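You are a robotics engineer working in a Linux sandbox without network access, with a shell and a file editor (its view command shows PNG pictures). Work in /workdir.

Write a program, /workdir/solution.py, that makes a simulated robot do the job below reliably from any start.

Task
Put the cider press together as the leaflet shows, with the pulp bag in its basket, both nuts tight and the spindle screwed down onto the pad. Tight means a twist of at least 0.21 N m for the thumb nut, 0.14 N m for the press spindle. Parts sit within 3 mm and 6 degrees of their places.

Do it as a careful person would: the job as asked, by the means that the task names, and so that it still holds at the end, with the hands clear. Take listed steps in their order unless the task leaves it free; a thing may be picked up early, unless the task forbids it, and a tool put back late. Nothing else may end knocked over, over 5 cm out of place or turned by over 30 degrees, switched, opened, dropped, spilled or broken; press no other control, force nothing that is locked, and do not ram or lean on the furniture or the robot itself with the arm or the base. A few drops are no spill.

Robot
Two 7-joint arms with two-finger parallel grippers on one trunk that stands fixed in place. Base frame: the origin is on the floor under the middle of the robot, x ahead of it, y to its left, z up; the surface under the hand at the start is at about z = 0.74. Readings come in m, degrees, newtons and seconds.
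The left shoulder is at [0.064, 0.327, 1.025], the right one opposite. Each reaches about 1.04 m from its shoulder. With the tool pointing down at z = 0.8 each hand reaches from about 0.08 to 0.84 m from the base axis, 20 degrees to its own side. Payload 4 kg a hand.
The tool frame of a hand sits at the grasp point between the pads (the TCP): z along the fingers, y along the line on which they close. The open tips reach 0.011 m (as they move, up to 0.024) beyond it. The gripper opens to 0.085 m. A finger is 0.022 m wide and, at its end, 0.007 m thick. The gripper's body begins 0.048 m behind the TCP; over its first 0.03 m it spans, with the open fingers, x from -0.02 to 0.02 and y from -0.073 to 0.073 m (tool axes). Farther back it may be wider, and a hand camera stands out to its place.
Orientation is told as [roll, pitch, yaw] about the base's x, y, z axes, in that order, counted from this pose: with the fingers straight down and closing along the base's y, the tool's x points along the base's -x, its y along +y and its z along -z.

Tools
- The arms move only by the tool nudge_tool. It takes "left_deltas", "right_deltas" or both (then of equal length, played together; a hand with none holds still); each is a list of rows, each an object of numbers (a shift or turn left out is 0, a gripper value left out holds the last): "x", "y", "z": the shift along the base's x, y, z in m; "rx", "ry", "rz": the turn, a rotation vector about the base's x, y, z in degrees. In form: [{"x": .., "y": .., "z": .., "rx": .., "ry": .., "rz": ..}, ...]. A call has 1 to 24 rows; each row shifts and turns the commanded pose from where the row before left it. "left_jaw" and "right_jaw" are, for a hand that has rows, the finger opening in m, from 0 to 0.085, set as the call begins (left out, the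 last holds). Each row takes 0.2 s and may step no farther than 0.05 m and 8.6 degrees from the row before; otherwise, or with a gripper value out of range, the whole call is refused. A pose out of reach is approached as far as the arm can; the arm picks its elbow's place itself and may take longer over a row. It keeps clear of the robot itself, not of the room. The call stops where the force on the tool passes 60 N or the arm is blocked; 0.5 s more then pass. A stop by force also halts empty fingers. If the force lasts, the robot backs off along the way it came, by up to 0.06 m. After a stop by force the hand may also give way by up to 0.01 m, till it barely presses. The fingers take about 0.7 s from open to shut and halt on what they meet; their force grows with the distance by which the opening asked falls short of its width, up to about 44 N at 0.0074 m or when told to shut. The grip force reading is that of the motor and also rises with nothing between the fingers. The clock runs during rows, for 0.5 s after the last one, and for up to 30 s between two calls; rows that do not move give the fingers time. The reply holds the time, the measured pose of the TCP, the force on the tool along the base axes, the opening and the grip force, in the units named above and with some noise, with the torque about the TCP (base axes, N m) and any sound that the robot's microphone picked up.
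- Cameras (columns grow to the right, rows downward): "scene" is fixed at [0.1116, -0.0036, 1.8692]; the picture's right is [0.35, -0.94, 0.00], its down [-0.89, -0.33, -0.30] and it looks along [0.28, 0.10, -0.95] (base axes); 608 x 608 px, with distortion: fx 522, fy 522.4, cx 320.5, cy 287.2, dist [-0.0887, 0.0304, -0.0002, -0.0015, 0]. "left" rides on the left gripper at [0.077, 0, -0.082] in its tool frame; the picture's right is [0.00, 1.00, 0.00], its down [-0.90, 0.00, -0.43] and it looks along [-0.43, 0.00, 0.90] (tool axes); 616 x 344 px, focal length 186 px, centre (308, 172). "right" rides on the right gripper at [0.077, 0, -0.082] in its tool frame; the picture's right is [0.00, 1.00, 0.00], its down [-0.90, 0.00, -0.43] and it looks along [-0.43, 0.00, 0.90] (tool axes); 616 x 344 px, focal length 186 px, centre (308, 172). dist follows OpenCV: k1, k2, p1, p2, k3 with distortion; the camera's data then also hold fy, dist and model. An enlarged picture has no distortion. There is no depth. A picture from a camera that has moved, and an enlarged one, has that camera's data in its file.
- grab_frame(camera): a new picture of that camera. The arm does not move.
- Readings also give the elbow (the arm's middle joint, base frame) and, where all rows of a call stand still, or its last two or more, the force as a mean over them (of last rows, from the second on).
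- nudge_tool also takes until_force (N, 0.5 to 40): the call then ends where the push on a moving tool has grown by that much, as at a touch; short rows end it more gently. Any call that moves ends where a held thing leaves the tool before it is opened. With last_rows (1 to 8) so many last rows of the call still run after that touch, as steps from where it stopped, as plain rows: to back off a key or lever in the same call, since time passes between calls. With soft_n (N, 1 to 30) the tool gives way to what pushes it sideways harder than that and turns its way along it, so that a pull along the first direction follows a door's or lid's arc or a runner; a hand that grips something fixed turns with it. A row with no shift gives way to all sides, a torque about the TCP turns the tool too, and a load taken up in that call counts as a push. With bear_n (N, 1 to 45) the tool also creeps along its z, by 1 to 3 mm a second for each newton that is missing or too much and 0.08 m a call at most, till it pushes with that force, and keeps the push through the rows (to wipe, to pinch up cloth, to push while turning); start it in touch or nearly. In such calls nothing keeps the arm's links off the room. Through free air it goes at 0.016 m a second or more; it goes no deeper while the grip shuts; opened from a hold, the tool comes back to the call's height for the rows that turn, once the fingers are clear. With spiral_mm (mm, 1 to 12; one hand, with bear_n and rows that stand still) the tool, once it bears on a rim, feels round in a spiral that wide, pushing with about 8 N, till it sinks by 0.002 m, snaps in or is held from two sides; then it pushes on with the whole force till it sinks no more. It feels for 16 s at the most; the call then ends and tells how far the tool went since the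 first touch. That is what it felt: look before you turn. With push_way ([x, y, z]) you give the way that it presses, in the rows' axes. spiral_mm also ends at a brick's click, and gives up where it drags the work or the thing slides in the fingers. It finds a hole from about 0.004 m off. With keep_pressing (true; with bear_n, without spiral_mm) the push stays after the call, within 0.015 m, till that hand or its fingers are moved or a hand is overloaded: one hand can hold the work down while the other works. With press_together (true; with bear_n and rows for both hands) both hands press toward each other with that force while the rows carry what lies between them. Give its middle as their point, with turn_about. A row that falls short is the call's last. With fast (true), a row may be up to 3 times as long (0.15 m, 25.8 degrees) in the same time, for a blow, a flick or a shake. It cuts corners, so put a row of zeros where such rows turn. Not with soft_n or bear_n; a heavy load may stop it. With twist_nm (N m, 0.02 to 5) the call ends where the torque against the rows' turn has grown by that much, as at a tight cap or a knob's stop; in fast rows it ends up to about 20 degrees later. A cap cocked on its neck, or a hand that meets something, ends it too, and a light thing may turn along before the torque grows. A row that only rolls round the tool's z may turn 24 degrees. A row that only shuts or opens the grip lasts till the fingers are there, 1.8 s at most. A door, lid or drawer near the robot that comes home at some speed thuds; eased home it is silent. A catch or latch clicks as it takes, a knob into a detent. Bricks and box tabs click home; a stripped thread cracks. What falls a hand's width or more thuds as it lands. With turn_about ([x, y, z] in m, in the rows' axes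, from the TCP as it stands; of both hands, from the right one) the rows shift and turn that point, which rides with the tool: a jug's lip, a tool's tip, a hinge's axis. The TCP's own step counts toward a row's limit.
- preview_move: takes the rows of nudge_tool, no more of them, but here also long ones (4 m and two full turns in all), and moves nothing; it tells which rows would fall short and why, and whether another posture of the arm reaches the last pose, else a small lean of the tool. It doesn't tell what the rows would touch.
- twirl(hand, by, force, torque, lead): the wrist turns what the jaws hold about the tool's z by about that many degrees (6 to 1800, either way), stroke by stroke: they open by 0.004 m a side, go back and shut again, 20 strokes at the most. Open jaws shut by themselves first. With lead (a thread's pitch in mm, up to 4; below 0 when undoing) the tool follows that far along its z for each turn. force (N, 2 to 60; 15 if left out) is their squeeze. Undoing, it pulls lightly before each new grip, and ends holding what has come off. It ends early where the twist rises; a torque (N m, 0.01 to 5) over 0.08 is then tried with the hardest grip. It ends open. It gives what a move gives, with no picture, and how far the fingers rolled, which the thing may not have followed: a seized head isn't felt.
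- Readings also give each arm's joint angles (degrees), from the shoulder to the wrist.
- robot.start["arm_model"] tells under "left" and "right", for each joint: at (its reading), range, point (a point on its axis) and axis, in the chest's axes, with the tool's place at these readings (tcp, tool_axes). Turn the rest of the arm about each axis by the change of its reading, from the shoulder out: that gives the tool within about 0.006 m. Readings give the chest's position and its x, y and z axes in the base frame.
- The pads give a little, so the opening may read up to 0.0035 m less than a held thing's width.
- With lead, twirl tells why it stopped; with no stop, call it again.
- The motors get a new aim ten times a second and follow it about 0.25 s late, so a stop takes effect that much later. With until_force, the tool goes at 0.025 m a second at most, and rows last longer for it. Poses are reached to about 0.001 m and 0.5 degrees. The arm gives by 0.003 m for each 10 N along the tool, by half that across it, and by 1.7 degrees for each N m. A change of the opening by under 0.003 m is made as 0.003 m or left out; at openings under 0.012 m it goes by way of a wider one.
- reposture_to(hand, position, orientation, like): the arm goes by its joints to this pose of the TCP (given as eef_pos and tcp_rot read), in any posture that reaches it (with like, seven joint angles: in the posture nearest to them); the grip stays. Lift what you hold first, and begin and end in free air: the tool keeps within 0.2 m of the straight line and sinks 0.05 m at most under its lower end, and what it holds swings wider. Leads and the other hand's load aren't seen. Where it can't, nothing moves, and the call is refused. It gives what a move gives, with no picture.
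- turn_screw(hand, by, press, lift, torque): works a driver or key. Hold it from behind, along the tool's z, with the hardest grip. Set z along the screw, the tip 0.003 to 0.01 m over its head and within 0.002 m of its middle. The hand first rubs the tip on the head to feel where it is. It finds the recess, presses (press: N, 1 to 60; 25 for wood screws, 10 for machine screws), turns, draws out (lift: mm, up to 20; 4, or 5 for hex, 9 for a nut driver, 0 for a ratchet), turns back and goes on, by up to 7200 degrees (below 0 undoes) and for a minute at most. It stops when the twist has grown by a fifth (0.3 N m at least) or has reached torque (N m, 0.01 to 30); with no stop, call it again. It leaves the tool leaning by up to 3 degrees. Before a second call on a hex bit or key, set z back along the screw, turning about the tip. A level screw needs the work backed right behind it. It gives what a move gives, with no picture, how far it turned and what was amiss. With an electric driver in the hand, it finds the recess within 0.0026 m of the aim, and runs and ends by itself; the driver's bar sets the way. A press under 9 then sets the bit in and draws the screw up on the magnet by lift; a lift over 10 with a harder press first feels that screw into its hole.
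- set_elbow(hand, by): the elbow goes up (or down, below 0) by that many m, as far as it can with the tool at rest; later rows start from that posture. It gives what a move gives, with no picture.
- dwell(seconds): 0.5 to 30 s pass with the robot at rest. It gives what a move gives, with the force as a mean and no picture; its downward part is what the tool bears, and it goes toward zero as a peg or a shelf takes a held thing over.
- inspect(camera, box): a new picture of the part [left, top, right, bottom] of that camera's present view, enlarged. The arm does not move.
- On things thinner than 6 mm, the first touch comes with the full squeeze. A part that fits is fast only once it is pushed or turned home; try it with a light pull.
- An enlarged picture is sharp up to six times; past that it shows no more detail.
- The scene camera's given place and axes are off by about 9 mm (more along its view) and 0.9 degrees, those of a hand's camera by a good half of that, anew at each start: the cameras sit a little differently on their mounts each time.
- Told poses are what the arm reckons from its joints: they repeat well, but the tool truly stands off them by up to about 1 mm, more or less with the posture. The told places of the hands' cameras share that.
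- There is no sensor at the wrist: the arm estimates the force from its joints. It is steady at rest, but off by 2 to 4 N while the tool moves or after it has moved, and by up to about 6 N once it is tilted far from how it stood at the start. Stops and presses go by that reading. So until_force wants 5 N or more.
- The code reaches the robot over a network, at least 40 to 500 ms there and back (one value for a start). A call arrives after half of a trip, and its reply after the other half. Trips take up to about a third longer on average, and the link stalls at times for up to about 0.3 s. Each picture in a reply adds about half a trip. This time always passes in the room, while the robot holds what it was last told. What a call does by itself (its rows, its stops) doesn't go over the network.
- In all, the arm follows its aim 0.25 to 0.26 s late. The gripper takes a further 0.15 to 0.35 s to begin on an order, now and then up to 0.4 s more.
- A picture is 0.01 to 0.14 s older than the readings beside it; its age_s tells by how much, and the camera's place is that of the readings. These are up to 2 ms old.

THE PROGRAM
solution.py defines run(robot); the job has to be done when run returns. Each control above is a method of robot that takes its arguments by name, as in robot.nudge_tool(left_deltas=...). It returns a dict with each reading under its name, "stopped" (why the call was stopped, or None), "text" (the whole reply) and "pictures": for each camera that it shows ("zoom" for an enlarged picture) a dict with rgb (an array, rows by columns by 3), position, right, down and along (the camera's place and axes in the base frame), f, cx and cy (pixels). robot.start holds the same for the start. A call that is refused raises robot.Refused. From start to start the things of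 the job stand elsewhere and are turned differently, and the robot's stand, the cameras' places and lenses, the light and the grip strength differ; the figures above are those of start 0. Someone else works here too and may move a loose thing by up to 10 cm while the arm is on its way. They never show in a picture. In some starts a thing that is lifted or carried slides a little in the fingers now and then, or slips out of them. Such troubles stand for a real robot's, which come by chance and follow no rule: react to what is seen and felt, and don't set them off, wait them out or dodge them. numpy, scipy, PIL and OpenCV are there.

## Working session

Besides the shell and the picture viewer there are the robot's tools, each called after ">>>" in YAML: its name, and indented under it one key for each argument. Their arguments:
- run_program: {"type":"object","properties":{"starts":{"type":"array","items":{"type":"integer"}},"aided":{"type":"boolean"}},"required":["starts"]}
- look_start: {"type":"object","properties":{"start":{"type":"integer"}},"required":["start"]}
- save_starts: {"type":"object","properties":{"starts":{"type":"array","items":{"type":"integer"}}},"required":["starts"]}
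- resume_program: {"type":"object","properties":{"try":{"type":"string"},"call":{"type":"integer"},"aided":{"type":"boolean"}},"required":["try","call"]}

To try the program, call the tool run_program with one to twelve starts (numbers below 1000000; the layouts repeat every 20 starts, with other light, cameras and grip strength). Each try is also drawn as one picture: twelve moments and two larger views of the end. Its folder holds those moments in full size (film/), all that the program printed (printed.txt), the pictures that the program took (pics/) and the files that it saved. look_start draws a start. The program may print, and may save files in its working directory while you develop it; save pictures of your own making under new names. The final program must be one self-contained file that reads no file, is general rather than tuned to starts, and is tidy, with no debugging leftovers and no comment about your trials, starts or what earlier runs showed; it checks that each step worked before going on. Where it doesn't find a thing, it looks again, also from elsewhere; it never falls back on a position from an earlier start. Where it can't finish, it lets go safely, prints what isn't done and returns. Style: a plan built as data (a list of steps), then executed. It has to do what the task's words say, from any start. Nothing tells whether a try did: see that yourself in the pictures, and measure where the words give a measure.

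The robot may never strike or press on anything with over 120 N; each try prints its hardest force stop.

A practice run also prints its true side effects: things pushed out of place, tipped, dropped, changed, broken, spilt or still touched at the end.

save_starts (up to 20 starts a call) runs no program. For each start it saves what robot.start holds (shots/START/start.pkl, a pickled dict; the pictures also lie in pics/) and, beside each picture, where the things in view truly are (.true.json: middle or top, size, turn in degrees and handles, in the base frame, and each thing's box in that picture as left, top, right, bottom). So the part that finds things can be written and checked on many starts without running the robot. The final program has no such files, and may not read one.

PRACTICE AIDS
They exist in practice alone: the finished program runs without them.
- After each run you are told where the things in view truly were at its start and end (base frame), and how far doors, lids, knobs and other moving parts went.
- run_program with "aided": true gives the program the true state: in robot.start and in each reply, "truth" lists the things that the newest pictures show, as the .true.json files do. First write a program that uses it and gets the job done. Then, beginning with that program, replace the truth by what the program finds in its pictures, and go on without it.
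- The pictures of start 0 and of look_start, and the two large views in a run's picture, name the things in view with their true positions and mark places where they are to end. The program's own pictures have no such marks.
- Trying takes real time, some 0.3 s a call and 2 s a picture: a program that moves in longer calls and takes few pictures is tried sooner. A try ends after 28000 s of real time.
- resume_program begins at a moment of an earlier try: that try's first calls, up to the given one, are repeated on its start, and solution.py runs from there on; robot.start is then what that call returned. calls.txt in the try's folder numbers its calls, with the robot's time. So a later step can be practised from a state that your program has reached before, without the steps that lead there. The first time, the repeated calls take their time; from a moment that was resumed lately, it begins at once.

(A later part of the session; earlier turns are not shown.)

```bash
cd /workdir && cat src/d_find.py src/e_arm.py
```

```text
# ---------------------------------------------------------------- finding things

class Grid:
    """A plan of a piece of the table; rows run along x, columns along y."""

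    def __init__(self, low, high, cell):
        self.low, self.cell = np.array(low, float), cell
        self.size = tuple(np.rint((np.array(high) - self.low) / cell).astype(int) + 1)

    @classmethod
    def about(cls, pose, radius):
        return cls(pose[:2, 3] - radius, pose[:2, 3] + radius, 0.003)

    def points(self, z):
        x, y = np.indices(self.size) * self.cell + self.low[:, None, None]
        return np.stack([x, y, np.full(self.size, z)], -1)

    def relief(self, solids):
        """The greatest height of these posed shapes over each cell; 0 where there is none."""
        heights = np.zeros(self.size, np.float32)
        triangles = np.concatenate([apply(pose, shape.triangles) for shape, pose in solids])
        corners = np.rint((triangles[..., :2] - self.low)[..., ::-1] / self.cell * 16).astype(np.int32)
        tops = triangles[..., 2].max(1)
        for k in np.argsort(tops):
            cv2.fillConvexPoly(heights, corners[k], float(tops[k]), shift=4)
        return heights

    def read(self, plan, points):
        index = np.rint((points[..., :2] - self.low) / self.cell).astype(int).clip(0, np.array(self.size) - 1)
        return plan[index[..., 0], index[..., 1]]


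def grown(plan, cells):
    return cv2.dilate(plan, cv2.getStructuringElement(cv2.MORPH_ELLIPSE, (2 * cells + 1,) * 2))


def likeness(channels, paint):
    """How much each pixel looks like this paint."""
    grey, red, green, blue = np.moveaxis(channels, -1, 0)
    a, b = (red - (green + blue) / 2) / 1.6, 0.866 * (green - blue) / 1.6
    saturation = np.hypot(a, b)
    if paint is None:
        return np.exp(-(saturation / 0.3) ** 2) * (-grey / 1.5).clip(0, 1)
    hue, spread, least = paint
    return np.exp(-(wrap(np.degrees(np.arctan2(b, a)) - hue) / spread) ** 4) * (2 * saturation / least - 1).clip(0, 1)


def grain_of(plan, floor):
    """The direction of the edges in a plan, as two layers that are near 0 where there are none."""
    dx, dy = (cv2.Sobel(plan, cv2.CV_32F, d, 1 - d, scale=1 / 8).reshape(*plan.shape[:2], -1) for d in (1, 0))
    strength = (dx ** 2 + dy ** 2).sum(2) + floor ** 2
    return np.stack([(dx ** 2 - dy ** 2).sum(2) / strength, (2 * dx * dy).sum(2) / strength], -1)


def plan_of(views, grid, z, paint, solids):
    """Paint and edges of what the views show on a level, averaged over the views."""
    points = grid.points(z)
    total, count = np.zeros((*grid.size, 3), np.float32), np.zeros(grid.size, np.float32)
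    for view in views:
        pixels, depth = view.project(points)
        seen = view.inside(pixels, 4) & (depth > 0.02)
        seen &= cv2.remap(view.free(solids, z), pixels.astype(np.float32), None, cv2.INTER_NEAREST) > 0
        plan = cv2.remap(view.channels, pixels.astype(np.float32), None, cv2.INTER_LINEAR)
        weight = seen * (view.pose[2, 3] - z) ** 2 / ((points - view.pose[:3, 3]) ** 2).sum(2)
        total += np.dstack([likeness(plan, paint), grain_of(plan, 0.1)]) * weight[..., None]
        count += weight
    return total / count.clip(0.05)[..., None]


@functools.lru_cache(None)
def stencils(kind, rest, cell):
    """The level on which a kind is sought, and for each turn its pose and the stencil of its paint and edges."""
    mark = kind.sought or kind.shape
    radius = np.linalg.norm(apply(kind.rests[rest], mark.triangles)[..., :2], axis=2).max()
    half = (math.ceil(radius / cell) + 5) * cell
    fine = Grid((-half - cell / 3,) * 2, (half + cell / 3,) * 2, cell / 3)
    period = 360 if rest else kind.period
    yaws = np.linspace(0, period, math.ceil(math.radians(period) * radius / 0.012) or 1, endpoint=False)
    found, level = [], 0.0
    for yaw in yaws[np.abs(wrap(yaws)) < 40] if kind is LEAFLET else yaws:
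        pose = frame(yaw=yaw) @ kind.rests[rest]
        heights = fine.relief([(mark, pose)])
        level = float(np.median(heights[heights > 0]))
        inside, steps = (cv2.resize(np.float32(layer), None, fx=1 / 3, fy=1 / 3, interpolation=cv2.INTER_AREA)
                         for layer in (fine.relief([(kind.painted or mark, pose)]) > 0,
                                       (heights > 0) + ((heights - level) / 0.01).clip(0, 1)))
        around = grown(inside, 4) - grown(inside, 1)
        edges = grain_of(steps, 0.25)
        sharp = edges - 0.7 * cv2.GaussianBlur(edges, (0, 0), 2)
        found.append((pose, np.dstack([inside / inside.sum() - around / around.sum(), sharp / (sharp * edges).sum()])))
    return TABLE + level, found


def guesses(kind, views, grid, solids, most):
    """The poses on the table at which the views look most like this kind, best first."""
    found = []
    taken = grown(grid.relief(solids), 1) > TABLE + 0.002 if solids else np.zeros(grid.size, bool)
    if kind is LEAFLET:
        taken |= grid.points(0)[..., 0] < 0.55
    for rest in range(len(kind.rests)):
        level, turns = stencils(kind, rest, grid.cell)
        plan = plan_of(views, grid, level, kind.paint, solids) * ~taken[..., None]
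        scores = np.array([cv2.filter2D(plan[..., k], -1, stencil[..., k], borderType=cv2.BORDER_CONSTANT)
                           for _, stencil in turns for k in range(3)]).reshape(len(turns), 3, *grid.size)
        scores = np.tensordot(np.float32(kind.cues)[[0, 1, 1]], scores, (0, 1))
        best = scores.max(0) * ~taken
        for _ in range(most):
            cell = np.unravel_index(best.argmax(), grid.size)
            place = np.r_[grid.low + np.array(cell) * grid.cell, TABLE]
            found.append((float(best[cell]), frame(place) @ turns[scores[:, cell[0], cell[1]].argmax()][0]))
            cv2.circle(best, (int(cell[1]), int(cell[0])), round((0.07 if kind in (LEAFLET, APPLE) else 0.025) / grid.cell), 0, -1)
    return sorted(found, key=lambda guess: -guess[0])


def upright(pose):
    return pose[2, 2] > 0.9


def middle_of(kind, pose):
    return apply(pose, kind.shape.corners().mean(0) * UP)


def lying(kind, pose):
    """The pose in which a thing lies flat on the table, with the place and heading of a given pose."""
    rest = frame(yaw=math.degrees(math.atan2(pose[0, 2], -pose[1, 2]))) @ kind.rests[-1]
    return shifted(rest, (middle_of(kind, pose) - middle_of(kind, rest)) * [1, 1, 0] + UP * TABLE)


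def refine(kind, pose, views, blockers, span=8):
    """Correct a resting thing's pose; gives it and the share of its outline that matches."""
    spin = {0: 0, 45: 1}.get(kind.period, 0.5)
    axes = frame(middle_of(kind, pose))
    pose = sweep(kind.shape, pose, views, (span, 40 if kind is LEAFLET else span, 0, 0, 0, span * spin), axes, blockers)
    if upright(pose):
        return fit(kind.shape, pose, views, (3, 3, 0, 0, 0, 4 * spin), axes, blockers)
    widths, rest = (4, 3, 3, 2, 2, 1.5, 1.2, 1.2), lying(kind, pose)
    axes = frame(middle_of(kind, rest), yaw=yaw_of(rest @ inverse(kind.rests[-1])))
    flat = fit(kind.shape, rest, views, (3, 3, 0, 0, 2 * kind.play[5], 4), axes, blockers, widths=widths)
    propped = fit(kind.shape, pose, views, (2, 2, 2, 3, 8, 3), axes, blockers, widths=widths)
    return propped if propped[1] > 1.2 * flat[1] else flat


@dataclasses.dataclass(eq=False)
class Thing:
    kind: Kind
    pose: np.ndarray
    on: "Thing" = None                  # what it stands in or on, if not the table
    held: bool = False
    arm: "Arm" = None                   # the arm that set it down last
    place: "Place" = None               # the place in the press that it has got


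class Room:
    """Heights of what the hands must stay above, with three widths of margin."""
    grid = Grid((0, -0.85), (1.1, 0.85), 0.002)

    def __init__(self, solids, fence):
        self.tight = np.full(self.grid.size, TABLE + 0.19, np.float32)
        if solids:
            self.tight = self.grid.relief(solids).clip(TABLE)
        self.tight[:, round((fence - self.grid.low[1]) / self.grid.cell):] = TABLE + 0.3
        self.near = grown(self.tight, 2)
        self.wide = cv2.dilate(self.tight, np.ones((19, 19)))
        self.vast = cv2.dilate(self.tight, np.ones((61, 61)))

    def gap(self, plan, pose, points):
        """The least height over a plan of these points, carried to a pose."""
        points = apply(pose, points)
        return float((points[:, 2] - self.grid.read(plan, points)).min())

    def least_height(self, pose, points):
        """The height of a pose at which these points are well clear."""
        return pose[2, 3] + 0.012 - self.gap(self.wide, pose, points)


class Scene:
    """What is known of the things on the table."""
    area = Grid((0.15, -0.7), (0.95, 0.75), 0.003)

    def __init__(self):
        self.things, self.rooms, self.surveyed = [], {}, False
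        self.fence = 0.64               # the hands go no farther to the left, where there is a wall

    def of(self, kind):
        return [thing for thing in self.things if thing.kind is kind]

    def solids(self, *but):
        return [(t.kind.shape, t.pose) for t in self.things if not t.held and t not in but]

    def room(self, *but):
        solids = self.solids(*but) if self.surveyed else []
        key = b"".join(pose.round(3).tobytes() for _, pose in solids)
        if key not in self.rooms:
            self.rooms = dict(list(self.rooms.items())[-3:]) | {key: Room(solids, self.fence)}
        return self.rooms[key]

    def move(self, thing, pose):
        """Put a thing elsewhere, with all that it carries."""
        for other in self.things:
            if other.on is thing:
                self.move(other, pose @ inverse(thing.pose) @ other.pose)
        thing.pose = pose

    def supports(self, thing):
        """What a thing stands on, from the table upward, and last the thing itself."""
        return [*self.supports(thing.on), thing] if thing else []

    def carried_by(self, thing):
        return [t for other in self.things if other.on is thing for t in (other, *self.carried_by(other))]

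    def search(self, kind, views, grid=area, but=(), expected=None):
        """The likeliest pose of a thing of this kind, or None."""
        blockers = self.solids(*but)
        found = [] if expected is None else [(1.0, expected)]
        found += [g for g in guesses(kind, views, grid, blockers, 8 if kind is LEAFLET else 3) if g[0] > 0.45]
        if kind is APPLE:
            return found[0][1] if found else None
        best, merit = None, 0.12
        for score, pose in found:
            pose, share = refine(kind, pose, views, blockers)
            if score * share ** 2 > merit:
                best, merit = pose, score * share ** 2
        return best

    def add(self, kind, views):
        """Look for one more thing of this kind."""
        pose = self.search(kind, views)
        if pose is None:
            return False
        thing = Thing(kind, pose)
        self.things.append(thing)
        self.fence = max(self.fence, pose[1, 3] + 0.12 * bool(kind.grips))
        if kind is RACK:
            self.things += [Thing(STAVE, pose @ slot, thing) for slot in RACK_SLOTS]
        return True
# ---------------------------------------------------------------- arms

class Setback(Exception):
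    """A step did not go as it should; it may be tried again."""


class Missing(Setback):
    complaint = "is not where it should be"

    def __init__(self, thing):
        super().__init__(f"the {thing.kind.name} {self.complaint}")
        self.thing = thing


class Dropped(Missing):
    complaint = "slipped out of the fingers"


def tool_pose(position, yaw, pitch=0.0):
    """The tool pointing down, its fingers swung away from its camera by pitch, then turned by yaw."""
    return frame(position, turn([0, -pitch, 0]) @ TOOL_DOWN, yaw)


def drawn_back(tool):
    """Where a hand goes after letting go, before it rises: one that leans far must back away."""
    return shifted(tool, -0.04 * unit(tool[:3, 2] * [1, 1, 0.3])) if lean_of(tool) > 30 else tool


def swung(tool, axis, yaws):
    """A tool pose turned by these angles about the vertical through another pose."""
    return [frame(axis[:3, 3], yaw=yaw) @ frame(-axis[:3, 3]) @ tool for yaw in yaws]


def spin_of(start, goal):
    """The turn about the vertical from one pose to another."""
    change = Rotation.from_matrix(goal[:3, :3] @ start[:3, :3].T).as_quat()
    return wrap(2 * math.degrees(math.atan2(change[2], change[3])))


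def between(start, goal, laps=0, step=0.04, angle=8.0):
    """Poses from start to goal on a straight line, with so many extra turns about the vertical."""
    spin = spin_of(start, goal) + 360 * laps
    swing = rotvec(turn([0, 0, -spin]) @ goal[:3, :3] @ start[:3, :3].T)
    shift = goal[:3, 3] - start[:3, 3]
    count = max(1, math.ceil(np.linalg.norm(shift) / step), math.ceil(math.hypot(spin, *swing) / angle))
    return [frame(start[:3, 3] + shift * s, turn(swing * s) @ start[:3, :3], spin * s)
            for s in np.arange(1, count + 1) / count]


class Linkage:
    """The joints of one arm."""

    def __init__(self, model, chest):
        self.zero, self.limits = np.array(model["at"]), np.array(model["range"]) + [2, -2]
        self.limits[3, 0] = 12          # with a straight elbow the arm follows a path badly
        self.limits[4] = -130, 130      # beyond this the wrist has flipped over
        self.easy = self.limits + np.outer((5, 5, 5, 2, 60, 3, 20), (1, -1))
        self.points = apply(chest, model["point"])
        self.axes = unit(np.array(model["axis"]) @ chest[:3, :3].T)
        self.tool = chest @ frame(model["tcp"], Rotation.from_matrix(np.array(model["tool_axes"]).T).as_matrix())
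        self.wrist = apply(inverse(self.tool), self.points[5])
        bent = [self.forward(np.r_[self.zero[:3], elbow, self.zero[4:]])[1] for elbow in self.easy[3, ::-1]]
        self.span = [np.linalg.norm(points[5] - points[1]) for points in bent]

    def spans(self, pose):
        """Whether the wrist of a tool pose is neither too near the shoulder nor too far from it."""
        return self.span[0] < np.linalg.norm(apply(pose, self.wrist) - self.points[1]) < self.span[1]

    def forward(self, joints):
        """Tool pose, and the joints' points and axes."""
        chain, points, axes = np.eye(4), [], []
        for point, axis, spin in zip(self.points, self.axes, turn(self.axes * (joints - self.zero)[:, None])):
            points.append(apply(chain, point))
            axes.append(chain[:3, :3] @ axis)
            chain = chain @ frame(point - spin @ point, spin)
        return chain @ self.tool, np.array(points), np.array(axes)

    def solve(self, goal, joints, swivel=None, rounds=12):
        """Joints near the given ones that reach the goal, or None; swivel sets the third joint."""
        joints = np.array(joints, float)
        for _ in range(rounds):
            pose, points, axes = self.forward(joints)
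            error = np.r_[goal[:3, 3] - pose[:3, 3], 0.3 * np.radians(rotvec(goal[:3, :3] @ pose[:3, :3].T))]
            jacobian = np.r_[np.cross(axes, pose[:3, 3] - points).T, 0.3 * axes.T]
            if swivel is not None:
                error = np.r_[error, 0.1 * math.radians(swivel - joints[2])]
                jacobian = np.r_[jacobian, 0.1 * np.eye(7)[2:3]]
            if np.linalg.norm(error) < 1e-3:
                return joints
            change = jacobian.T @ np.linalg.solve(jacobian @ jacobian.T + 1e-4 * np.eye(len(error)), error)
            joints += np.degrees(change * min(1.0, 0.5 / np.abs(change).max()))
        return None

    def follows(self, path, joints, limits, room):
        """Whether the arm can go along a path within these limits, its forearm clear of the room."""
        for pose in path:
            joints = self.solve(pose, joints)
            if joints is None or (joints < limits[:, 0]).any() or (joints > limits[:, 1]).any():
                return False
            points = self.forward(joints)[1]
            if room.gap(room.vast, np.eye(4), np.linspace(points[3], points[5], 6)) < 0.06:
                return False
        return True


class Arm:
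    """One arm with its hand and camera."""

    def __init__(self, robot, side, scene):
        self.robot, self.side, self.scene = robot, side, scene
        self.sign = 1 if side == "left" else -1
        start = robot.start
        chest = frame(start["chest position"], np.array(start["chest axes"]).T)
        self.linkage = Linkage(start["arm_model"][side], chest)
        self.shoulder = self.linkage.points[1]
        self.home = tool_pose([0.42, 0.45 * self.sign, 1.08], 90 * self.sign)
        self.home_joints = self.linkage.solve(self.home, [-35, 12, -25, 88, 5, 80, 100], -25, 60)
        self.mount = np.eye(4)
        self.offset = start[side + "_eef_pos"] - View(start["pictures"][side], self.mount, 0.085).tool[:3, 3]
        self.held, self.hold, self.grip, self.held_width = None, None, None, 0.0
        self.note(start)
        self.aim = self.pose

    def note(self, reply):
        """Take in the readings of a reply."""
        def reading(name):
            return np.array(reply[f"{self.side}_{name}"])
        rotation = Rotation.from_euler("xyz", reading("tcp_rot"), degrees=True).as_matrix() @ TOOL_DOWN
        self.pose = frame(reading("eef_pos") - self.offset, rotation)
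        self.joints, self.opening = reading("joint angles"), float(reading("gripper_width"))
        self.reply = reply
        if self.held:
            self.held.pose = self.pose @ self.hold
            if self.opening < self.held_width - 0.004:
                lost, self.held = self.held, None
                lost.held = False
                self.aim = self.pose
                raise Dropped(lost)

    def error(self, goal):
        """The shift (m) and the turn (degrees) that are missing to a pose."""
        return goal[:3, 3] - self.pose[:3, 3], rotvec(goal[:3, :3] @ self.pose[:3, :3].T)

    def play(self, path, opening=None, **options):
        """Run along these poses; False if the arm was stopped or fell short."""
        if opening is not None and not self.held:
            options[self.side + "_jaw"] = float(opening)
        for first in range(0, len(path), 24):
            rows = []
            for pose in path[first:first + 24]:
                step = np.r_[pose[:3, 3] - self.aim[:3, 3], rotvec(pose[:3, :3] @ self.aim[:3, :3].T)]
                rows.append(dict(zip(("x", "y", "z", "rx", "ry", "rz"), step.tolist())))
                self.aim = pose
            self.note(self.robot.nudge_tool(**{self.side + "_deltas": rows}, **options))
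            shift, spin = self.error(self.aim)
            if self.reply["stopped"] or np.linalg.norm(shift) > 0.012 or np.linalg.norm(spin) > 4:
                self.aim = self.pose
                return False
        return True

    def glide(self, goal, opening=None, step=0.02):
        """Go straight to a pose through free air."""
        if not self.play(between(self.aim, goal, step=step), opening):
            raise Setback(f"the {self.side} arm was held up")

    def settle(self, goal):
        """Take out what is left of the error to a pose."""
        for count in range(4):
            shift, spin = self.error(goal)
            slack = 1 + count / 3
            if np.linalg.norm(shift * [1, 1, 0.4]) < 0.0004 * slack and np.linalg.norm(spin) < 0.35 * slack:
                return
            self.glide(frame(self.aim[:3, 3] + 0.8 * shift, turn(0.8 * spin) @ self.aim[:3, :3]))

    def feel(self, goal, force=8, step=0.004, **options):
        """Go straight toward a pose until something is touched; True if something was."""
        return not self.play(between(self.aim, goal, step=step), until_force=force, **options)

    def jaws(self, opening):
        self.play([self.aim], opening)

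    def twirl(self, thread):
        """Turn what stands between the fingers down its thread, by two turns at the most."""
        self.note(self.robot.twirl(hand=self.side, by=720, force=15, torque=thread.torque, lead=thread.pitch))
        self.aim = self.pose

    def wrench(self, torque):
        """Turn what stands between the fingers a little way with the hardest grip; True if it resists with this torque."""
        self.jaws(0.0)
        self.play([self.aim @ frame(yaw=yaw) for yaw in range(2, 50, 2)], twist_nm=torque)
        return "torque grew" in (self.reply["stopped"] or "")

    def dots(self, opening):
        """Points on the hand and on what it holds."""
        load = [apply(self.hold, self.held.kind.dots)] if self.held else []
        return np.concatenate([*hand_dots(round(opening, 3)), *load])

    def route(self, goal, opening=0.0):
        """A path to a pose over all that is in the way, or None; what the hand holds is kept low."""
        start, room = self.aim, self.scene.room()
        dots = self.dots(self.opening if self.held else max(self.opening, opening))
        ends = np.array([start[2, 3], goal[2, 3]])
        wrist = self.joints[6] - self.sign * (spin_of(start, goal) - wrap(self.bearing(goal) - self.bearing(start)))
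        for laps in (n for n in (0, 1, -1) if abs(wrist - 360 * self.sign * n) < 200):
            across = [start, *between(start, goal, laps, 0.03)]
            least = maximum_filter1d([room.least_height(pose, dots) for pose in across], 3)
            least[[0, -1]] = np.maximum(least[[0, -1]], ends)
            slopes = 0.035 * np.abs(np.arange(len(across)) - np.arange(len(across))[:, None])
            floors = [ends.min(), np.linspace(*ends, len(across)), ends.max() + 0.05, ends.max() + 0.12]
            for floor in floors if self.held else floors[1:] + floors[:1]:
                heights = (np.maximum(least, floor) - slopes).max(1)
                over = [at_height(pose, z) for pose, z in zip(across, heights)]
                path = (between(start, over[0], step=0.025) * bool(heights[0] > ends[0]) + over[1:]
                        + between(over[-1], goal, step=0.025) * bool(heights[-1] > ends[1]))
                if self.linkage.follows(path, self.joints, self.linkage.limits, room):
                    return path
        return None

    def wrist_at(self, pose):
        """About where the last joint stands at a pose."""
        spin = spin_of(self.home, pose) - wrap(self.bearing(pose) - self.bearing(self.home))
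        return wrap(self.home_joints[6] - self.sign * spin)

    def reaches(self, path):
        """Whether the arm can follow these poses in its usual posture, with room to spare."""
        if not all(map(self.linkage.spans, path)):
            return False
        laps = round((self.home_joints[6] - self.wrist_at(path[0])) * self.sign / 360 - spin_of(self.home, path[0]) / 360)
        joints = self.home_joints
        for pose in between(self.home, path[0], laps, 0.15, 30):
            joints = self.linkage.solve(pose, joints)
            if joints is None:
                return False
        return self.linkage.follows(path, joints, self.linkage.easy, self.scene.room())

    def bearing(self, pose):
        """The direction from the shoulder to a pose."""
        return math.degrees(math.atan2(*(pose[:3, 3] - self.shoulder)[1::-1]))

    def travel(self, goal, opening=None):
        """Go to a pose, clear of the things on the table."""
        path = self.route(goal, opening or 0.0)
        if path is None:
            self.go_home()
            path = self.route(goal, opening or 0.0)
        if path is None:
            raise Setback(f"the {self.side} arm finds no way")
        if not self.play(path, opening):
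            raise Setback(f"the {self.side} arm was held up")

    def rise(self, least=0.0):
        """Lift the hand straight up, clear of what is round it."""
        self.play(between(self.aim, self.above(raised(self.aim, least)), step=0.015))
        if np.linalg.norm(self.error(self.aim)[0]) > 0.0013:
            self.aim = self.pose

    def above(self, pose, opening=None):
        """A pose, raised till the hand is well clear there."""
        dots = self.dots(self.opening if opening is None else opening)
        return at_height(pose, max(pose[2, 3], self.scene.room().least_height(pose, dots)))

    def go_home(self):
        """Go aside, and into the usual posture."""
        lifted = at_height(self.aim, max(self.aim[2, 3], self.home[2, 3]))
        self.play(self.route(self.home) or between(self.aim, lifted, step=0.025))
        if np.abs(self.joints - self.home_joints).max() > 12:
            angles = Rotation.from_matrix(self.home[:3, :3] @ TOOL_DOWN).as_euler("xyz", degrees=True)
            self.note(self.robot.reposture_to(hand=self.side, position=(self.home[:3, 3] + self.offset).tolist(),
                                              orientation=angles.tolist(), like=self.home_joints.tolist()))
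            self.aim = self.pose

    def window_on(self, points):
        """The part of the camera's view that holds these points."""
        local = apply(inverse(self.pose @ MOUNT @ self.mount), points)
        pixels = (local[:, :2] / local[:, 2:].clip(0.01) * FOCAL + FULL_VIEW / 2).clip(0, FULL_VIEW)
        half = FULL_VIEW / 2 * ((np.ptp(pixels, axis=0) + 20) / FULL_VIEW).max().clip(1 / 5, 1)
        middle = ((pixels.min(0) + pixels.max(0)) / 2).clip(half, FULL_VIEW - half)
        return [*(middle - half), *(middle + half)]

    def picture(self, window=(0, 0, *FULL_VIEW)):
        """A picture of a part of the camera's view."""
        reply = self.robot.inspect(camera=self.side, box=[round(edge) for edge in window])
        load = [(self.held.kind.shape, self.hold)] if self.held else []
        return View(reply["pictures"]["zoom"], self.mount, self.opening, load)

    def look_at(self, shape, pose):
        """A close picture of a shape, with room for it to be a little off."""
        corners = apply(pose, shape.corners())
        return self.picture(self.window_on(np.concatenate([corners + shift for shift in (0.005, -0.005)])))

    def face(self, point, distance, yaw, pitches=(0, 12, -12, 24, -24, 36, -36)):
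        """Bring the camera to look at a point; False if it cannot get there."""
        for pitch in pitches:
            pose = tool_pose([0, 0, 0], yaw, pitch)
            pose = shifted(pose, point - apply(pose @ MOUNT, turn([12, 0, 0]) @ UP * distance))
            if self.above(pose, 0.085)[2, 3] <= pose[2, 3] + 0.002 and self.route(pose, 0.085):
                self.travel(pose, 0.085)
                return True
        return False
```

```bash
cd /workdir && sed -n 1,290p src/f_work.py
```

```text
# ---------------------------------------------------------------- the work

@dataclasses.dataclass
class Thread:
    pitch: float                        # mm
    length: float                       # how far above its seat the part begins to be screwed
    depth: float                        # how far the turning fingers reach down past the part's top
    torque: float
    stroke: float = 270                 # how far it is turned before it is first let go


@dataclasses.dataclass(eq=False)
class Place:
    """Where and how a thing is set down."""
    kind: Kind
    on: Kind                            # None for the table
    seat: np.ndarray                    # the thing's pose in the frame of what it goes on
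    lead: float = 0.0                   # how far above the point of letting go the two first meet
    slack: float = 0.0035               # how much too high it may be let go
    lean: float = 17                    # how far the hand may lean there
    any_turn: bool = False
    search: bool = False                # whether the way in may be felt for in a spiral
    aims: tuple = ((0, 0),) * 3         # how far beside the place seen each try aims (tool axes)
    mark: Shape = None                  # what shows the place best, in the frame of the seat
    stands: tuple = ((0.013, 0.011, -0.006), (0, 0, 0))     # from where the hand looks at it (tool axes)
    thread: Thread = None

    def entries(self, seat):
        """The poses in which a thing may be let go, for a seat in the base frame."""
        turns = [frame(yaw=yaw) for yaw in range(0, 360, 15)] if self.any_turn else self.kind.turns()
        return [raised(seat, self.thread.length if self.thread else 0.0) @ spin for spin in turns]


@dataclasses.dataclass
class Grasp:
    arm: Arm
    grip: Grip
    tool: np.ndarray
    place: Place


YAWS = (0, 30, -30, 60, -60, 90, -90, 120, -120, 150, -150, 180)
RACK_HOLE = Place(SPINDLE, RACK, frame([0, 0.072, 0.006]), 0.021, 0.012, 60, any_turn=True, search=True,
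                  mark=Shape([], box((-9, 9), (-9, 9), (19, 20)), rectangle((-6.6, 6.6), (-6.6, 6.6), 21)),
                  stands=((0, 0.035, 0), (0, -0.03, 0)))


def on_table(kind, pose, any_turn=False):
    return Place(kind, None, pose, slack=0.012, lean=60, any_turn=any_turn)


def unlikeness(a, b):
    """The difference of two poses, a degree counting as much as a millimetre."""
    return np.linalg.norm(rotvec(a[:3, :3] @ b[:3, :3].T)) + 1000 * apart(a, b)


def most_like(poses, pose):
    """That of the poses which is turned most nearly like a given one."""
    return min(poses, key=lambda other: np.linalg.norm(other[:3, :3] - pose[:3, :3]))


class Job:
    def __init__(self, robot):
        self.robot, self.scene = robot, Scene()
        self.arms = [Arm(robot, side, self.scene) for side in ("left", "right")]
        self.viewpoints = itertools.cycle([(0.48, 90), (0.38, 120), (0.54, 60)])
        self.views, self.outline, self.failed_grasps = [], None, []

    def support(self, place):
        return self.scene.of(place.on)[0] if place.on else None

    def seat(self, place):
        return self.support(place).pose @ place.seat if place.on else place.seat

    def nearest_arms(self, thing):
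        """The arms that may go to a thing, the nearer one first."""
        arms = [arm for arm in self.arms if arm.sign * thing.pose[1, 3] > -0.25]
        return sorted(arms, key=lambda arm: -arm.sign * thing.pose[1, 3])

    def make_room(self, arm):
        """Send the other arm aside."""
        for other in self.arms:
            if other is not arm and apart(other.aim, other.home) > 0.01:
                other.go_home()

    # ------------------------------------------------------------ looking

    def scan(self, arm, x, yaw):
        """Pictures of this arm's half of the table."""
        self.make_room(arm)
        views = []
        for y in (0.47, 0.26, 0.04):
            pose = tool_pose([0, 0, 0], arm.sign * yaw, -12)
            pose = shifted(pose, [x, arm.sign * y, 1.14] - apply(pose @ MOUNT, [0, 0, 0]))
            if arm.route(pose, 0.085):
                arm.travel(pose, 0.085)
                views.append(arm.picture((90, 0, 526, 244)))
        return views

    def calibrate(self, arm, views):
        """Find how the camera sits on the hand, from the finger pads and from views round the base."""
        pads = []
        for opening, window in ((0.085, (160, 160, 456, 325)), (0.06, (180, 165, 436, 308))):
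            arm.jaws(opening)
            pads.append(arm.picture(window))
        mount_by_pads(pads)
        base = self.scene.search(BASE, views)
        if base is None:
            raise Setback("the press base is not to be seen")
        middle, round_views = apply(base, [0, 0, 0.05]), []
        for yaw in (30, 130, 215, 300):
            if arm.face(middle, 0.33, arm.bearing(base) + arm.sign * yaw):
                round_views.append(arm.picture(arm.window_on(apply(base, BASE.shape.corners() * [0.9, 0.9, 0.6]))))
        if len(round_views) < 2:
            raise Setback(f"the {arm.side} camera cannot get round the press base")
        base = mount_by_turns(round_views, [refine(BASE, base, [view], (), 12)[0] for view in round_views])
        if fit(BASE.shape, base, round_views + views[-1:], (3, 3, 1, 0, 0, 1), pad_views=pads,
               widths=(4, 3, 3, 2, 2, 1.5, 1.2, 1.2, 1.2))[1] < 0.45:
            raise Setback(f"the {arm.side} camera's views do not agree")

    def survey(self):
        """Calibrate the cameras and find all that is on the table; each time from another viewpoint."""
        scene, viewpoint = self.scene, next(self.viewpoints)
        self.clear_hands()
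        for arm in self.arms:
            views = self.scan(arm, *viewpoint)
            self.calibrate(arm, views)
            self.views += views
        for kind, count in INVENTORY:
            while len(scene.of(kind)) < count and scene.add(kind, self.views):
                pass
            if len(scene.of(kind)) < count and kind is not APPLE:
                raise Setback(f"no {kind.name} is to be seen")
        self.outline = cv2.convexHull(np.float32([t.pose[:2, 3] for t in scene.things if t.kind is not APPLE]))
        scene.surveyed = True

    def look_round(self, arm, thing, distance, radius):
        """Pictures of a thing and what is round it, from two sides."""
        middle, views = middle_of(thing.kind, thing.pose), []
        middle[2] = middle[2] if thing.on else min(middle[2], TABLE + 0.05)
        square = middle + np.array([(-1, -1, 0), (-1, 1, 0), (1, -1, 0), (1, 1, 0)]) * radius
        for yaw in (120, 230, 180, 60, 300):
            if len(views) < 2 and arm.face(middle, distance, arm.bearing(thing.pose) + arm.sign * yaw):
                views.append(arm.picture(arm.window_on(square)))
        return views

    def locate(self, thing, views):
        """Find a thing in these views, near where it was."""
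        scene = self.scene
        root, *others = scene.supports(thing)
        pose = scene.search(root.kind, views, Grid.about(root.pose, 0.27), [root, *scene.carried_by(root)], root.pose)
        if pose is None:
            raise Missing(root)
        scene.move(root, pose)
        for other in others:
            self.relocate(other, views, 3)

    def relocate(self, thing, views, span):
        """Correct the pose of a thing that cannot be far off."""
        pose, share = refine(thing.kind, thing.pose, views, self.scene.solids(thing), span)
        if share < 0.4:
            raise Missing(thing)
        self.scene.move(thing, pose)

    def check_hold(self, arm, view):
        """See how the thing sits in the fingers: it may have slid down, tilted or rolled."""
        kind, pose, best = arm.held.kind, view.tool @ arm.hold, 0.0
        axes = frame(apply(view.tool, UP * (reach_of_tips(arm.opening) - arm.grip.depth / 2000)), yaw=yaw_of(view.tool))
        shifts, tilts, rolls = (starts if kind.play[k] > 1 else (0,) for k, starts in
                                ((0, (0, -2, 2)), (4, (0, -4, 4)), (5, range(-24, 25, 8))))
        for slide, shift, tilt, roll in itertools.product((0, 3, 6, 9, 12), shifts, tilts, rolls):
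            start = nudged(pose, axes, np.array([shift, 0, -slide, 0, tilt, 0])) @ frame(yaw=roll)
            found, share = fit(kind.shape, start, [view], kind.play, axes)
            change = inverse(axes) @ found @ inverse(pose) @ axes
            cost = np.abs(np.r_[1000 * change[:3, 3], rotvec(change[:3, :3])]) @ [0.015, 0, 0.004, 0.015, 0.025, 0.003]
            if share * (1 - cost) > best:
                arm.hold, best = inverse(view.tool) @ found, share * (1 - cost)

    # ------------------------------------------------------------ choosing

    def landings(self, arm, place, hold, opening):
        """Tool poses that bring a thing to its place, best first."""
        room = self.scene.room()
        tools = [entry @ inverse(hold) for entry in place.entries(self.seat(place))]
        tools = [t for t in tools if t[2, 2] < 0 and lean_of(t) <= place.lean]
        wrist = -arm.sign * place.thread.stroke / 2 if place.thread else 20
        for tool in sorted(tools, key=lambda t: abs(arm.wrist_at(t) - wrist)):
            turns = swung(tool, tool @ hold, np.linspace(0, -place.thread.stroke, 7)) if place.thread else [tool]
            path = [raised(tool, place.lead + 0.03), *turns, drawn_back(turns[-1]), raised(drawn_back(turns[-1]), 0.05)]
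            if min(room.gap(room.near, pose, hand_dots(opening)[1]) for pose in path) > 0.004 and arm.reaches(path):
                yield tool

    def landing(self, arm, place):
        """The best tool pose that brings what the arm holds to a place, or None."""
        tools = itertools.islice(self.landings(arm, place, arm.hold, arm.grip.opening / 1000), 4)
        return min(tools, key=lambda tool: not arm.route(arm.above(raised(tool, place.lead + 0.015))), default=None)

    def grasp_for(self, arm, thing, place, near=None):
        """The best way for this arm to take a thing and bring it to a place, or None."""
        kind, options = thing.kind, []
        turns, grips = (kind.turns(), kind.grips) if upright(thing.pose) else ([np.eye(4)], kind.lying_grips)
        for (rank, grip), spin, flip in itertools.product(enumerate(grips), turns, (0, 180)):
            point = apply(thing.pose @ spin, np.array(grip.point) / 1000)
            across = (thing.pose @ spin)[:3, :3] @ grip.across
            depth = min(grip.depth / 1000, point[2] - TABLE - 0.0015)
            for order, pitch in enumerate(grip.pitches):
                tool = tool_pose(point, math.degrees(math.atan2(-across[0], across[1])) + flip, pitch)
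                along = (depth - 0.011 * abs(math.sin(math.radians(pitch)))) / math.cos(math.radians(pitch))
                tool = tool @ frame([0, 0, along - reach_of_tips(grip.width / 1000)])
                cost = 60 * ((order + 1) // 2) + 10 * rank + abs(arm.wrist_at(tool) - 20)
                failures = sum(unlikeness(tool, other) < 20 for other in self.failed_grasps)
                if near is not None:
                    options.append((unlikeness(tool, near), len(options), grip, tool))
                elif failures < 2:
                    options.append((cost + 150 * failures - 15000 * point[2] * upright(thing.pose), len(options), grip, tool))
        room = self.scene.room(thing, *([thing.on] if thing.on else []))
        for _, _, grip, tool in sorted(options):
            ends, rest = hand_dots(grip.opening / 1000)
            if room.gap(room.tight, tool, ends) < 0.0005 or room.gap(room.near, tool, rest) < 0.004:
                continue
            if next(self.landings(arm, place, inverse(tool) @ thing.pose, grip.opening / 1000), None) is None:
                continue
            if arm.reaches([raised(tool, 0.06), tool]):
                return Grasp(arm, grip, tool, place)
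        return None

    def direct_grasp(self, thing, place):
        """A grasp that brings a thing to its place, or that stands it up; None if there is none."""
        arms = self.nearest_arms(thing)
        ways = [(arm, place) for arm in arms] + [(arms[0], stage) for stage in self.stand_ups(thing, arms[0])]
        return next(filter(None, (self.grasp_for(arm, thing, stage) for arm, stage in ways)), None)

    def choose(self, thing, place):
        """A direct grasp, or else one that moves the thing to where there is a direct one."""
        arm = self.nearest_arms(thing)[0]
        staged = (self.grasp_for(arm, thing, stage) for stage in self.stages(thing, place, arm))
        grasp = self.direct_grasp(thing, place) or next(filter(None, staged), None)
        if grasp is None:
            raise Setback(f"there is no way to take the {thing.kind.name}")
        return grasp

    def spots(self, thing, rest, arm, yaws=YAWS):
        """A pose on the table, moved to the roomiest parts of it and turned by these yaws."""
        room = self.scene.room(thing)
        free = cv2.distanceTransform(np.uint8(room.tight < TABLE + 0.002), cv2.DIST_L2, 3) * room.grid.cell
        points = room.grid.points(0)[::10, ::10].reshape(-1, 3)
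        points = points[[cv2.pointPolygonTest(self.outline, tuple(p[:2]), False) > 0 for p in points]]
        rest = shifted(rest, -middle_of(thing.kind, rest) * [1, 1, 0])
        radius = np.linalg.norm(apply(rest, thing.kind.dots)[:, :2], axis=1).max()
        points = points[room.grid.read(free, points) > radius + 0.02]
        for _ in range(6):
            if not len(points):
                return
            stretch = np.abs(np.linalg.norm(points[:, :2] - arm.shoulder[:2], axis=1) - 0.42)
            merit = room.grid.read(free, points).clip(0, 0.13) - 0.3 * stretch - 0.05 * np.abs(points[:, 1] - thing.pose[1, 3])
            point = points[merit.argmax()]
            points = points[np.linalg.norm(points - point, axis=1) > 0.1]
            yield from (frame(point, yaw=yaw) @ rest for yaw in yaws)

    def stand_ups(self, thing, arm):
        """Places where a thing that lies can be stood up."""
        if upright(thing.pose) and not thing.held:
            return []
        if thing.kind is SPINDLE:
            return [RACK_HOLE]
        return [on_table(thing.kind, pose, True) for pose in self.spots(thing, frame(UP * TABLE), arm, (0,))]

    def stages(self, thing, place, arm):
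        """Places on the table from which a thing could be taken better."""
        rest = at_height(frame(yaw=yaw_of(thing.pose)), TABLE) if upright(thing.pose) else lying(thing.kind, thing.pose)
        for pose in self.spots(thing, rest, arm, YAWS if thing.kind.period == 180 else (0,)):
            thing.held = True
            better = self.direct_grasp(Thing(thing.kind, pose), place)
            thing.held = False
            if better:
                yield on_table(thing.kind, pose)

    # ------------------------------------------------------------ handling

    def take(self, thing, place):
        """Pick a thing up; gives the grasp, which tells where it goes."""
        grasp = self.choose(thing, place)
        for _ in range(4):
            arm, opening, before = grasp.arm, grasp.grip.opening / 1000, thing.pose
            self.failed_grasps.append(grasp.tool)
            self.make_room(arm)
            if upright(thing.pose):
                arm.travel(arm.above(raised(grasp.tool, grasp.grip.depth / 1000 + 0.04), opening), opening)
                self.locate(thing, [arm.picture()])
            else:
```

```bash
cd /workdir && sed -n 290,560p src/f_work.py; cat src/g_plan.py src/z_main.py
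```

```text
            else:
                self.locate(thing, self.look_round(arm, thing, 0.22, 0.08))
            if apart(before, thing.pose) < 0.012:
                grasp = self.grasp_for(arm, thing, grasp.place, grasp.tool)
                if grasp:
                    self.close_on(thing, grasp)
                    return grasp
            grasp = self.choose(thing, place)
        raise Setback(f"the {thing.kind.name} does not keep still")

    def close_on(self, thing, grasp):
        """Go down to a thing, grip it and lift it."""
        arm, grip, tool = grasp.arm, grasp.grip, grasp.tool
        mouth = raised(tool, grip.depth / 1000 + 0.008)
        if apart(arm.aim, tool) > 0.015 or np.linalg.norm(arm.error(tool)[1]) > 6:
            arm.travel(arm.above(mouth, grip.opening / 1000), grip.opening / 1000)
        arm.glide(at_height(tool, arm.aim[2, 3]), grip.opening / 1000)
        touched = arm.feel(mouth, step=0.005) or arm.feel(tool)
        if touched and arm.pose[2, 3] - tool[2, 3] > 0.0025:
            arm.rise(0.02)
            raise Setback(f"the fingers met something on their way to the {thing.kind.name}")
        arm.settle(raised(tool, 0.001 * touched))
        arm.jaws(0.0)
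        if abs(arm.opening + 0.001 - grip.width / 1000) > 0.004:
            arm.jaws(grip.opening / 1000)
            arm.rise(0.02)
            raise Setback(f"the fingers missed the {thing.kind.name}")
        hold = inverse(arm.pose) @ thing.pose
        hold[1, 3] -= apply(inverse(arm.pose) @ tool, [0, 0, 0])[1]
        arm.held, arm.hold, arm.grip, arm.held_width = thing, hold, grip, arm.opening
        thing.held, thing.on, self.failed_grasps = True, None, []
        arm.rise(0.03)

    def line_up(self, arm, place, tool):
        """Hold the thing over its place and look at both; gives the corrected pose for the tool."""
        thing, supports = arm.held, self.scene.supports(self.support(place))
        sights = [(t.kind.shape, t.pose) for t in supports] + [(place.mark, self.seat(place))] * bool(place.mark)
        pictures = []
        for offset in place.stands:
            arm.travel(arm.above(raised(tool, place.lead + 0.015) @ frame(offset)))
            pictures.append([arm.look_at(*sight) for sight in [(thing.kind.shape, thing.pose), *sights]])
        (first, second), *views = zip(*pictures)
        self.check_hold(arm, second.shared_with(first))
        for support, its_views in zip(supports, views):
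            self.relocate(support, its_views, 5)
        seat = self.seat(place)
        if place.mark:
            seen = sweep(place.mark, seat, views[-1], (3, 3, 0, 0, 0, 0))
            seen, share = fit(place.mark, seen, views[-1], (2, 2, 0, 0, 0, 0 if place.any_turn else 1))
            seat = seen if share > 0.4 else seat
        return most_like([entry @ inverse(arm.hold) for entry in place.entries(seat)], tool)

    def lower(self, arm, place, tool, search):
        """Bring the held thing down to where it is let go; True if it got there."""
        arm.glide(at_height(tool, arm.aim[2, 3]))
        mouth = raised(tool, place.lead + 0.005)
        if not arm.feel(mouth, step=0.005):
            arm.settle(mouth)
            arm.feel(raised(arm.aim, -place.lead - 0.011), force=10, step=0.0025)
        if search and 0.001 < arm.pose[2, 3] - tool[2, 3] < place.lead + 0.003:
            arm.play([arm.aim] * 2, bear_n=10, spiral_mm=3, push_way=[0, 0, -1])
            arm.aim = arm.pose
        return -0.008 < arm.pose[2, 3] - tool[2, 3] < place.slack

    def catch_thread(self, arm, place):
        """Turn the held thing under a light push; True if it then holds against a pull."""
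        thing = arm.held
        top = thing.kind.shape.high * UP
        axis, tops = frame(apply(thing.pose, top)), [apply(thing.pose, top)]
        for _ in range(3):
            arm.play(swung(arm.aim, axis, np.linspace(0, -place.thread.stroke / 3, 13)[1:]), bear_n=5)
            arm.aim = at_height(arm.aim, arm.pose[2, 3])
            tops.append(apply(thing.pose, top))
        caught = frame(np.r_[np.mean(tops, 0)[:2], thing.pose[2, 3]], yaw=yaw_of(thing.pose))
        arm.glide(raised(arm.aim, 0.002))
        if not arm.feel(raised(arm.aim, place.lead + 0.006), force=7, step=0.001):
            return False
        thing.pose = caught
        return True

    def let_go(self, arm, on=None):
        thing, arm.held = arm.held, None
        thing.held, thing.on, thing.arm = False, on, arm
        arm.jaws(arm.grip.opening / 1000)
        if apart(arm.aim, drawn_back(arm.aim)):
            arm.glide(drawn_back(arm.aim), step=0.01)
        arm.rise(arm.grip.depth / 1000 + 0.035)

    def put(self, arm, place):
        """Set the held thing down at a place."""
        thing, tool = arm.held, self.landing(arm, place)
        if tool is None:
            raise Setback(f"the {thing.kind.name} cannot be brought to its place like this")
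        for attempt, (x, y) in enumerate(place.aims):
            tool = self.line_up(arm, place, tool)
            if self.lower(arm, place, tool @ frame([x, y, 0]), place.search and attempt > 0):
                if not place.thread or self.catch_thread(arm, place):
                    return self.let_go(arm, self.support(place))
            arm.rise(0.01)
        raise Setback(f"the {thing.kind.name} does not go into its place")

    def fetch(self, thing, place):
        """Get a thing into a hand in such a way that it can go to its place; gives that arm."""
        for arm in self.arms:
            if arm.held is thing:
                return arm
        for _ in range(5):
            grasp = self.take(thing, place)
            if grasp.place is place:
                return grasp.arm
            self.put(grasp.arm, grasp.place)
        raise Setback(f"the {thing.kind.name} cannot be taken the right way")

    def confirm(self, arm, thing, place):
        """See that a thing sits where it belongs."""
        shape, blockers = thing.kind.shape, self.scene.solids(thing)
        seat = most_like(place.entries(self.seat(place)), thing.pose)
        views = [arm.look_at(shape, seat)]
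        thing.pose, share = refine(thing.kind, seat, views, blockers, 4)
        tipped, its_share = fit(shape, thing.pose, views, (2, 2, 2, 3, 3, 0), None, blockers, widths=(8, 6, 4, 3, 2, 1.5, 1.2))
        if max(share, its_share) < 0.35:
            raise Missing(thing)
        if its_share > 1.25 * share and (lean_of(tipped) > 3 or tipped[2, 3] - seat[2, 3] > 0.003):
            thing.pose = tipped
        elif apart(thing.pose, seat) < 0.003:
            return
        raise Setback(f"the {thing.kind.name} does not sit right")

    def touch_top(self, arm, thing):
        """Feel with shut fingers how high a thing stands."""
        tool = tool_pose(apply(thing.pose, thing.kind.shape.high * UP) + UP * reach_of_tips(0), arm.bearing(thing.pose) + 180)
        arm.travel(arm.above(raised(tool, 0.012), 0.0), 0.0)
        if not arm.feel(raised(tool, -0.012), force=6, step=0.002):
            raise Missing(thing)
        thing.pose = raised(thing.pose, arm.pose[2, 3] - tool[2, 3])
        arm.glide(raised(arm.aim, 0.008))

    # ------------------------------------------------------------ the steps

    def fit_part(self, place):
        """Bring a part to its place, or onto the start of its thread."""
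        loose = [t for t in self.scene.of(place.kind) if t.place is None]
        thing = next((t for t in loose if t.arm or t.held), loose[0])
        arm = self.fetch(thing, place)
        try:
            self.put(arm, place)
        except Dropped:
            if apart(thing.pose, self.seat(place)) > 0.02:
                raise
            thing.on, thing.arm = self.support(place), arm
            arm.jaws(arm.grip.opening / 1000)
            arm.rise(0.04)
        if not place.thread:
            self.confirm(arm, thing, place)
        thing.place = place

    def tighten(self, place):
        """Run a part down its thread till the twist rises, and feel that it is down."""
        if not any(t.place is place for t in self.scene.things):
            self.fit_part(place)
        thing, thread = next(t for t in self.scene.things if t.place is place), place.thread
        arm, grip = thing.arm, thing.kind.grips[0]
        self.make_room(arm)
        for _ in range(8):
            self.touch_top(arm, thing)
            top = apply(thing.pose, thing.kind.shape.high * UP)
            tool = tool_pose(top + UP * (reach_of_tips(grip.width / 1000) - thread.depth), yaw_of(arm.aim))
            arm.jaws(grip.opening / 1000)
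            if arm.feel(tool):
                raise Missing(thing)
            arm.settle(tool)
            if thing.pose[2, 3] - self.seat(place)[2, 3] < 0.002 and arm.wrench(thread.torque):
                arm.jaws(grip.opening / 1000)
                return arm.rise(0.03)
            arm.twirl(thread)
            thing.pose = raised(thing.pose, arm.pose[2, 3] - tool[2, 3])
            arm.glide(raised(arm.aim, thread.depth + 0.012))
        raise Missing(thing)

    def clear_hands(self):
        for arm in self.arms:
            arm.go_home()

    # ------------------------------------------------------------ setbacks

    def seek(self, thing):
        """Look for a thing that is not where it was: on what it stood on, round about, then all over the table."""
        scene = self.scene
        root, *others = scene.supports(thing)
        arms = [arm for arm in self.arms if arm.held] or self.nearest_arms(root)
        but = [root, *scene.carried_by(root)]
        self.make_room(arms[0])
        views = self.look_round(arms[0], root, 0.36, 0.22)
        pose = scene.search(root.kind, views, Grid.about(root.pose, 0.3), but, root.pose if others else None)
        if pose is None:
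            viewpoint = next(self.viewpoints)
            pose = scene.search(root.kind, [view for arm in arms[::-1] for view in self.scan(arm, *viewpoint)], but=but)
        if pose is None:
            raise Missing(root)
        scene.move(root, pose)
        for other in others:
            try:
                self.relocate(other, self.look_round(arms[0], other, 0.22, 0.08), 8)
            except Missing:
                if other.place and not other.place.thread:
                    raise
                other.on, other.place = None, None
                return self.seek(other)

    def park(self, arm):
        """Set down what the arm holds, so that it can be taken anew."""
        thing = arm.held
        spots = [on_table(thing.kind, pose) for pose in self.spots(thing, raised(thing.kind.rests[-1], TABLE), arm)]
        for place in spots + self.stand_ups(thing, arm):
            if self.landing(arm, place) is not None:
                return self.put(arm, place)

    def recover(self, setback):
        """Get back to a state from which a step can be tried again."""
        for arm in self.arms:
            arm.aim = arm.pose
            arm.rise()
        if isinstance(setback, Missing):
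            return self.seek(setback.thing)
        for arm in self.arms:
            if arm.held:
                self.park(arm)

    def perform(self, step):
        """Do a step, trying again after setbacks."""
        setback, patience = None, 5.0
        while patience > 0:
            try:
                if setback:
                    self.recover(setback)
                return step.action(self, *step.details)
            except (Setback, self.robot.Refused) as new:
                setback = new
                patience -= 0.4 if isinstance(setback, Dropped) else 1
                print(f"{step.text}: {setback}")
        raise setback

    def give_up(self):
        """Put down what the hands hold and take them away."""
        for arm in self.arms:
            with contextlib.suppress(Setback, self.robot.Refused):
                if arm.held:
                    self.recover(None)
            with contextlib.suppress(Setback, self.robot.Refused):
                if arm.held:
                    arm.feel(at_height(arm.aim, TABLE))
                    self.let_go(arm)
            with contextlib.suppress(Setback, self.robot.Refused):
                arm.go_home()

# ---------------------------------------------------------------- the plan

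@dataclasses.dataclass
class Step:
    text: str
    action: callable
    details: tuple = ()


def fitting(text, *place, **options):
    return [Step(text, Job.fit_part, (Place(*place, **options),))]


def screwing(name, *place, **options):
    details = (Place(*place, lean=9, any_turn=True, **options),)
    return [Step(f"start {name} on its thread", Job.fit_part, details), Step(f"tighten {name}", Job.tighten, details)]


INVENTORY = [(BASE, 1), (LEAFLET, 1), (RACK, 1), (BEAM, 1), (RING, 1), (HOOP, 1), (PLATE, 1), (BAG, 1), (APPLE, 5),
             (NUT, 2), (PAD, 1), (SPINDLE, 1)]
POST = 0.1183
ROUND_ABOUT = ((0, 0), (0.0015, 0), (-0.0015, 0), (0, 0.0013), (0, -0.0013))
ON_STUD = dict(lead=0.003, slack=0.005, search=True, mark=studs_shape([(0, 0)], 0, 10),
               stands=((-0.02, 0.012, 0), (-0.014, -0.004, 0)), thread=Thread(1.25, 0.0075, 0.0105, 0.4))
PLAN = [
    Step("find the parts", Job.survey),
    *fitting("set the pocket ring round the boss", RING, BASE, frame([0, 0, 0.036]), 0.006, search=True),
    *[step for k in range(8) for step in fitting(
        f"stand stave {k + 1} in its pocket", STAVE, RING, frame(yaw=22.5 + 45 * k) @ frame([0.054, 0, 0.004], yaw=90),
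        0.02, 0.006, aims=ROUND_ABOUT)],
    *fitting("set the top hoop on the staves", HOOP, RING, frame([0, 0, 0.078]), 0.018, 0.009),
    *fitting("put the pulp bag in the basket", BAG, BASE, frame([0, 0, 0.042]), 0.09, 0.005),
    *fitting("lay the pressing plate on the bag", PLATE, BASE, frame([0, 0, 0.108]), 0.03),
    *fitting("set the pressure pad on the plate", PAD, PLATE, frame([0, 0, 0.024]), 0.007, aims=ROUND_ABOUT),
    *fitting("lay the cross beam over the studs", BEAM, BASE, frame([0, 0, 0.156]), 0.025, search=True,
             mark=studs_shape([(-1000 * POST, 0), (1000 * POST, 0)], 2, 26), stands=((0.025, 0.045, 0), (0.015, -0.045, 0))),
    *screwing("the first thumb nut", NUT, BEAM, frame([POST, 0, 0.016]), **ON_STUD),
    *screwing("the second thumb nut", NUT, BEAM, frame([-POST, 0, 0.016]), **ON_STUD),
    *screwing("the spindle", SPINDLE, BEAM, frame([0, 0, -0.009]), 0.006, aims=ROUND_ABOUT,
              thread=Thread(4, 0.019, 0.0048, 0.3)),
    Step("take the hands away", Job.clear_hands),
]

def run(robot):
    job = Job(robot)
    for done, step in enumerate(PLAN):
        try:
            job.perform(step)
        except Exception as reason:
            print(f"Stopped: {reason}. Not done: " + "; ".join(step.text for step in PLAN[done:]))
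            return job.give_up()
    print("The press is put together.")
```

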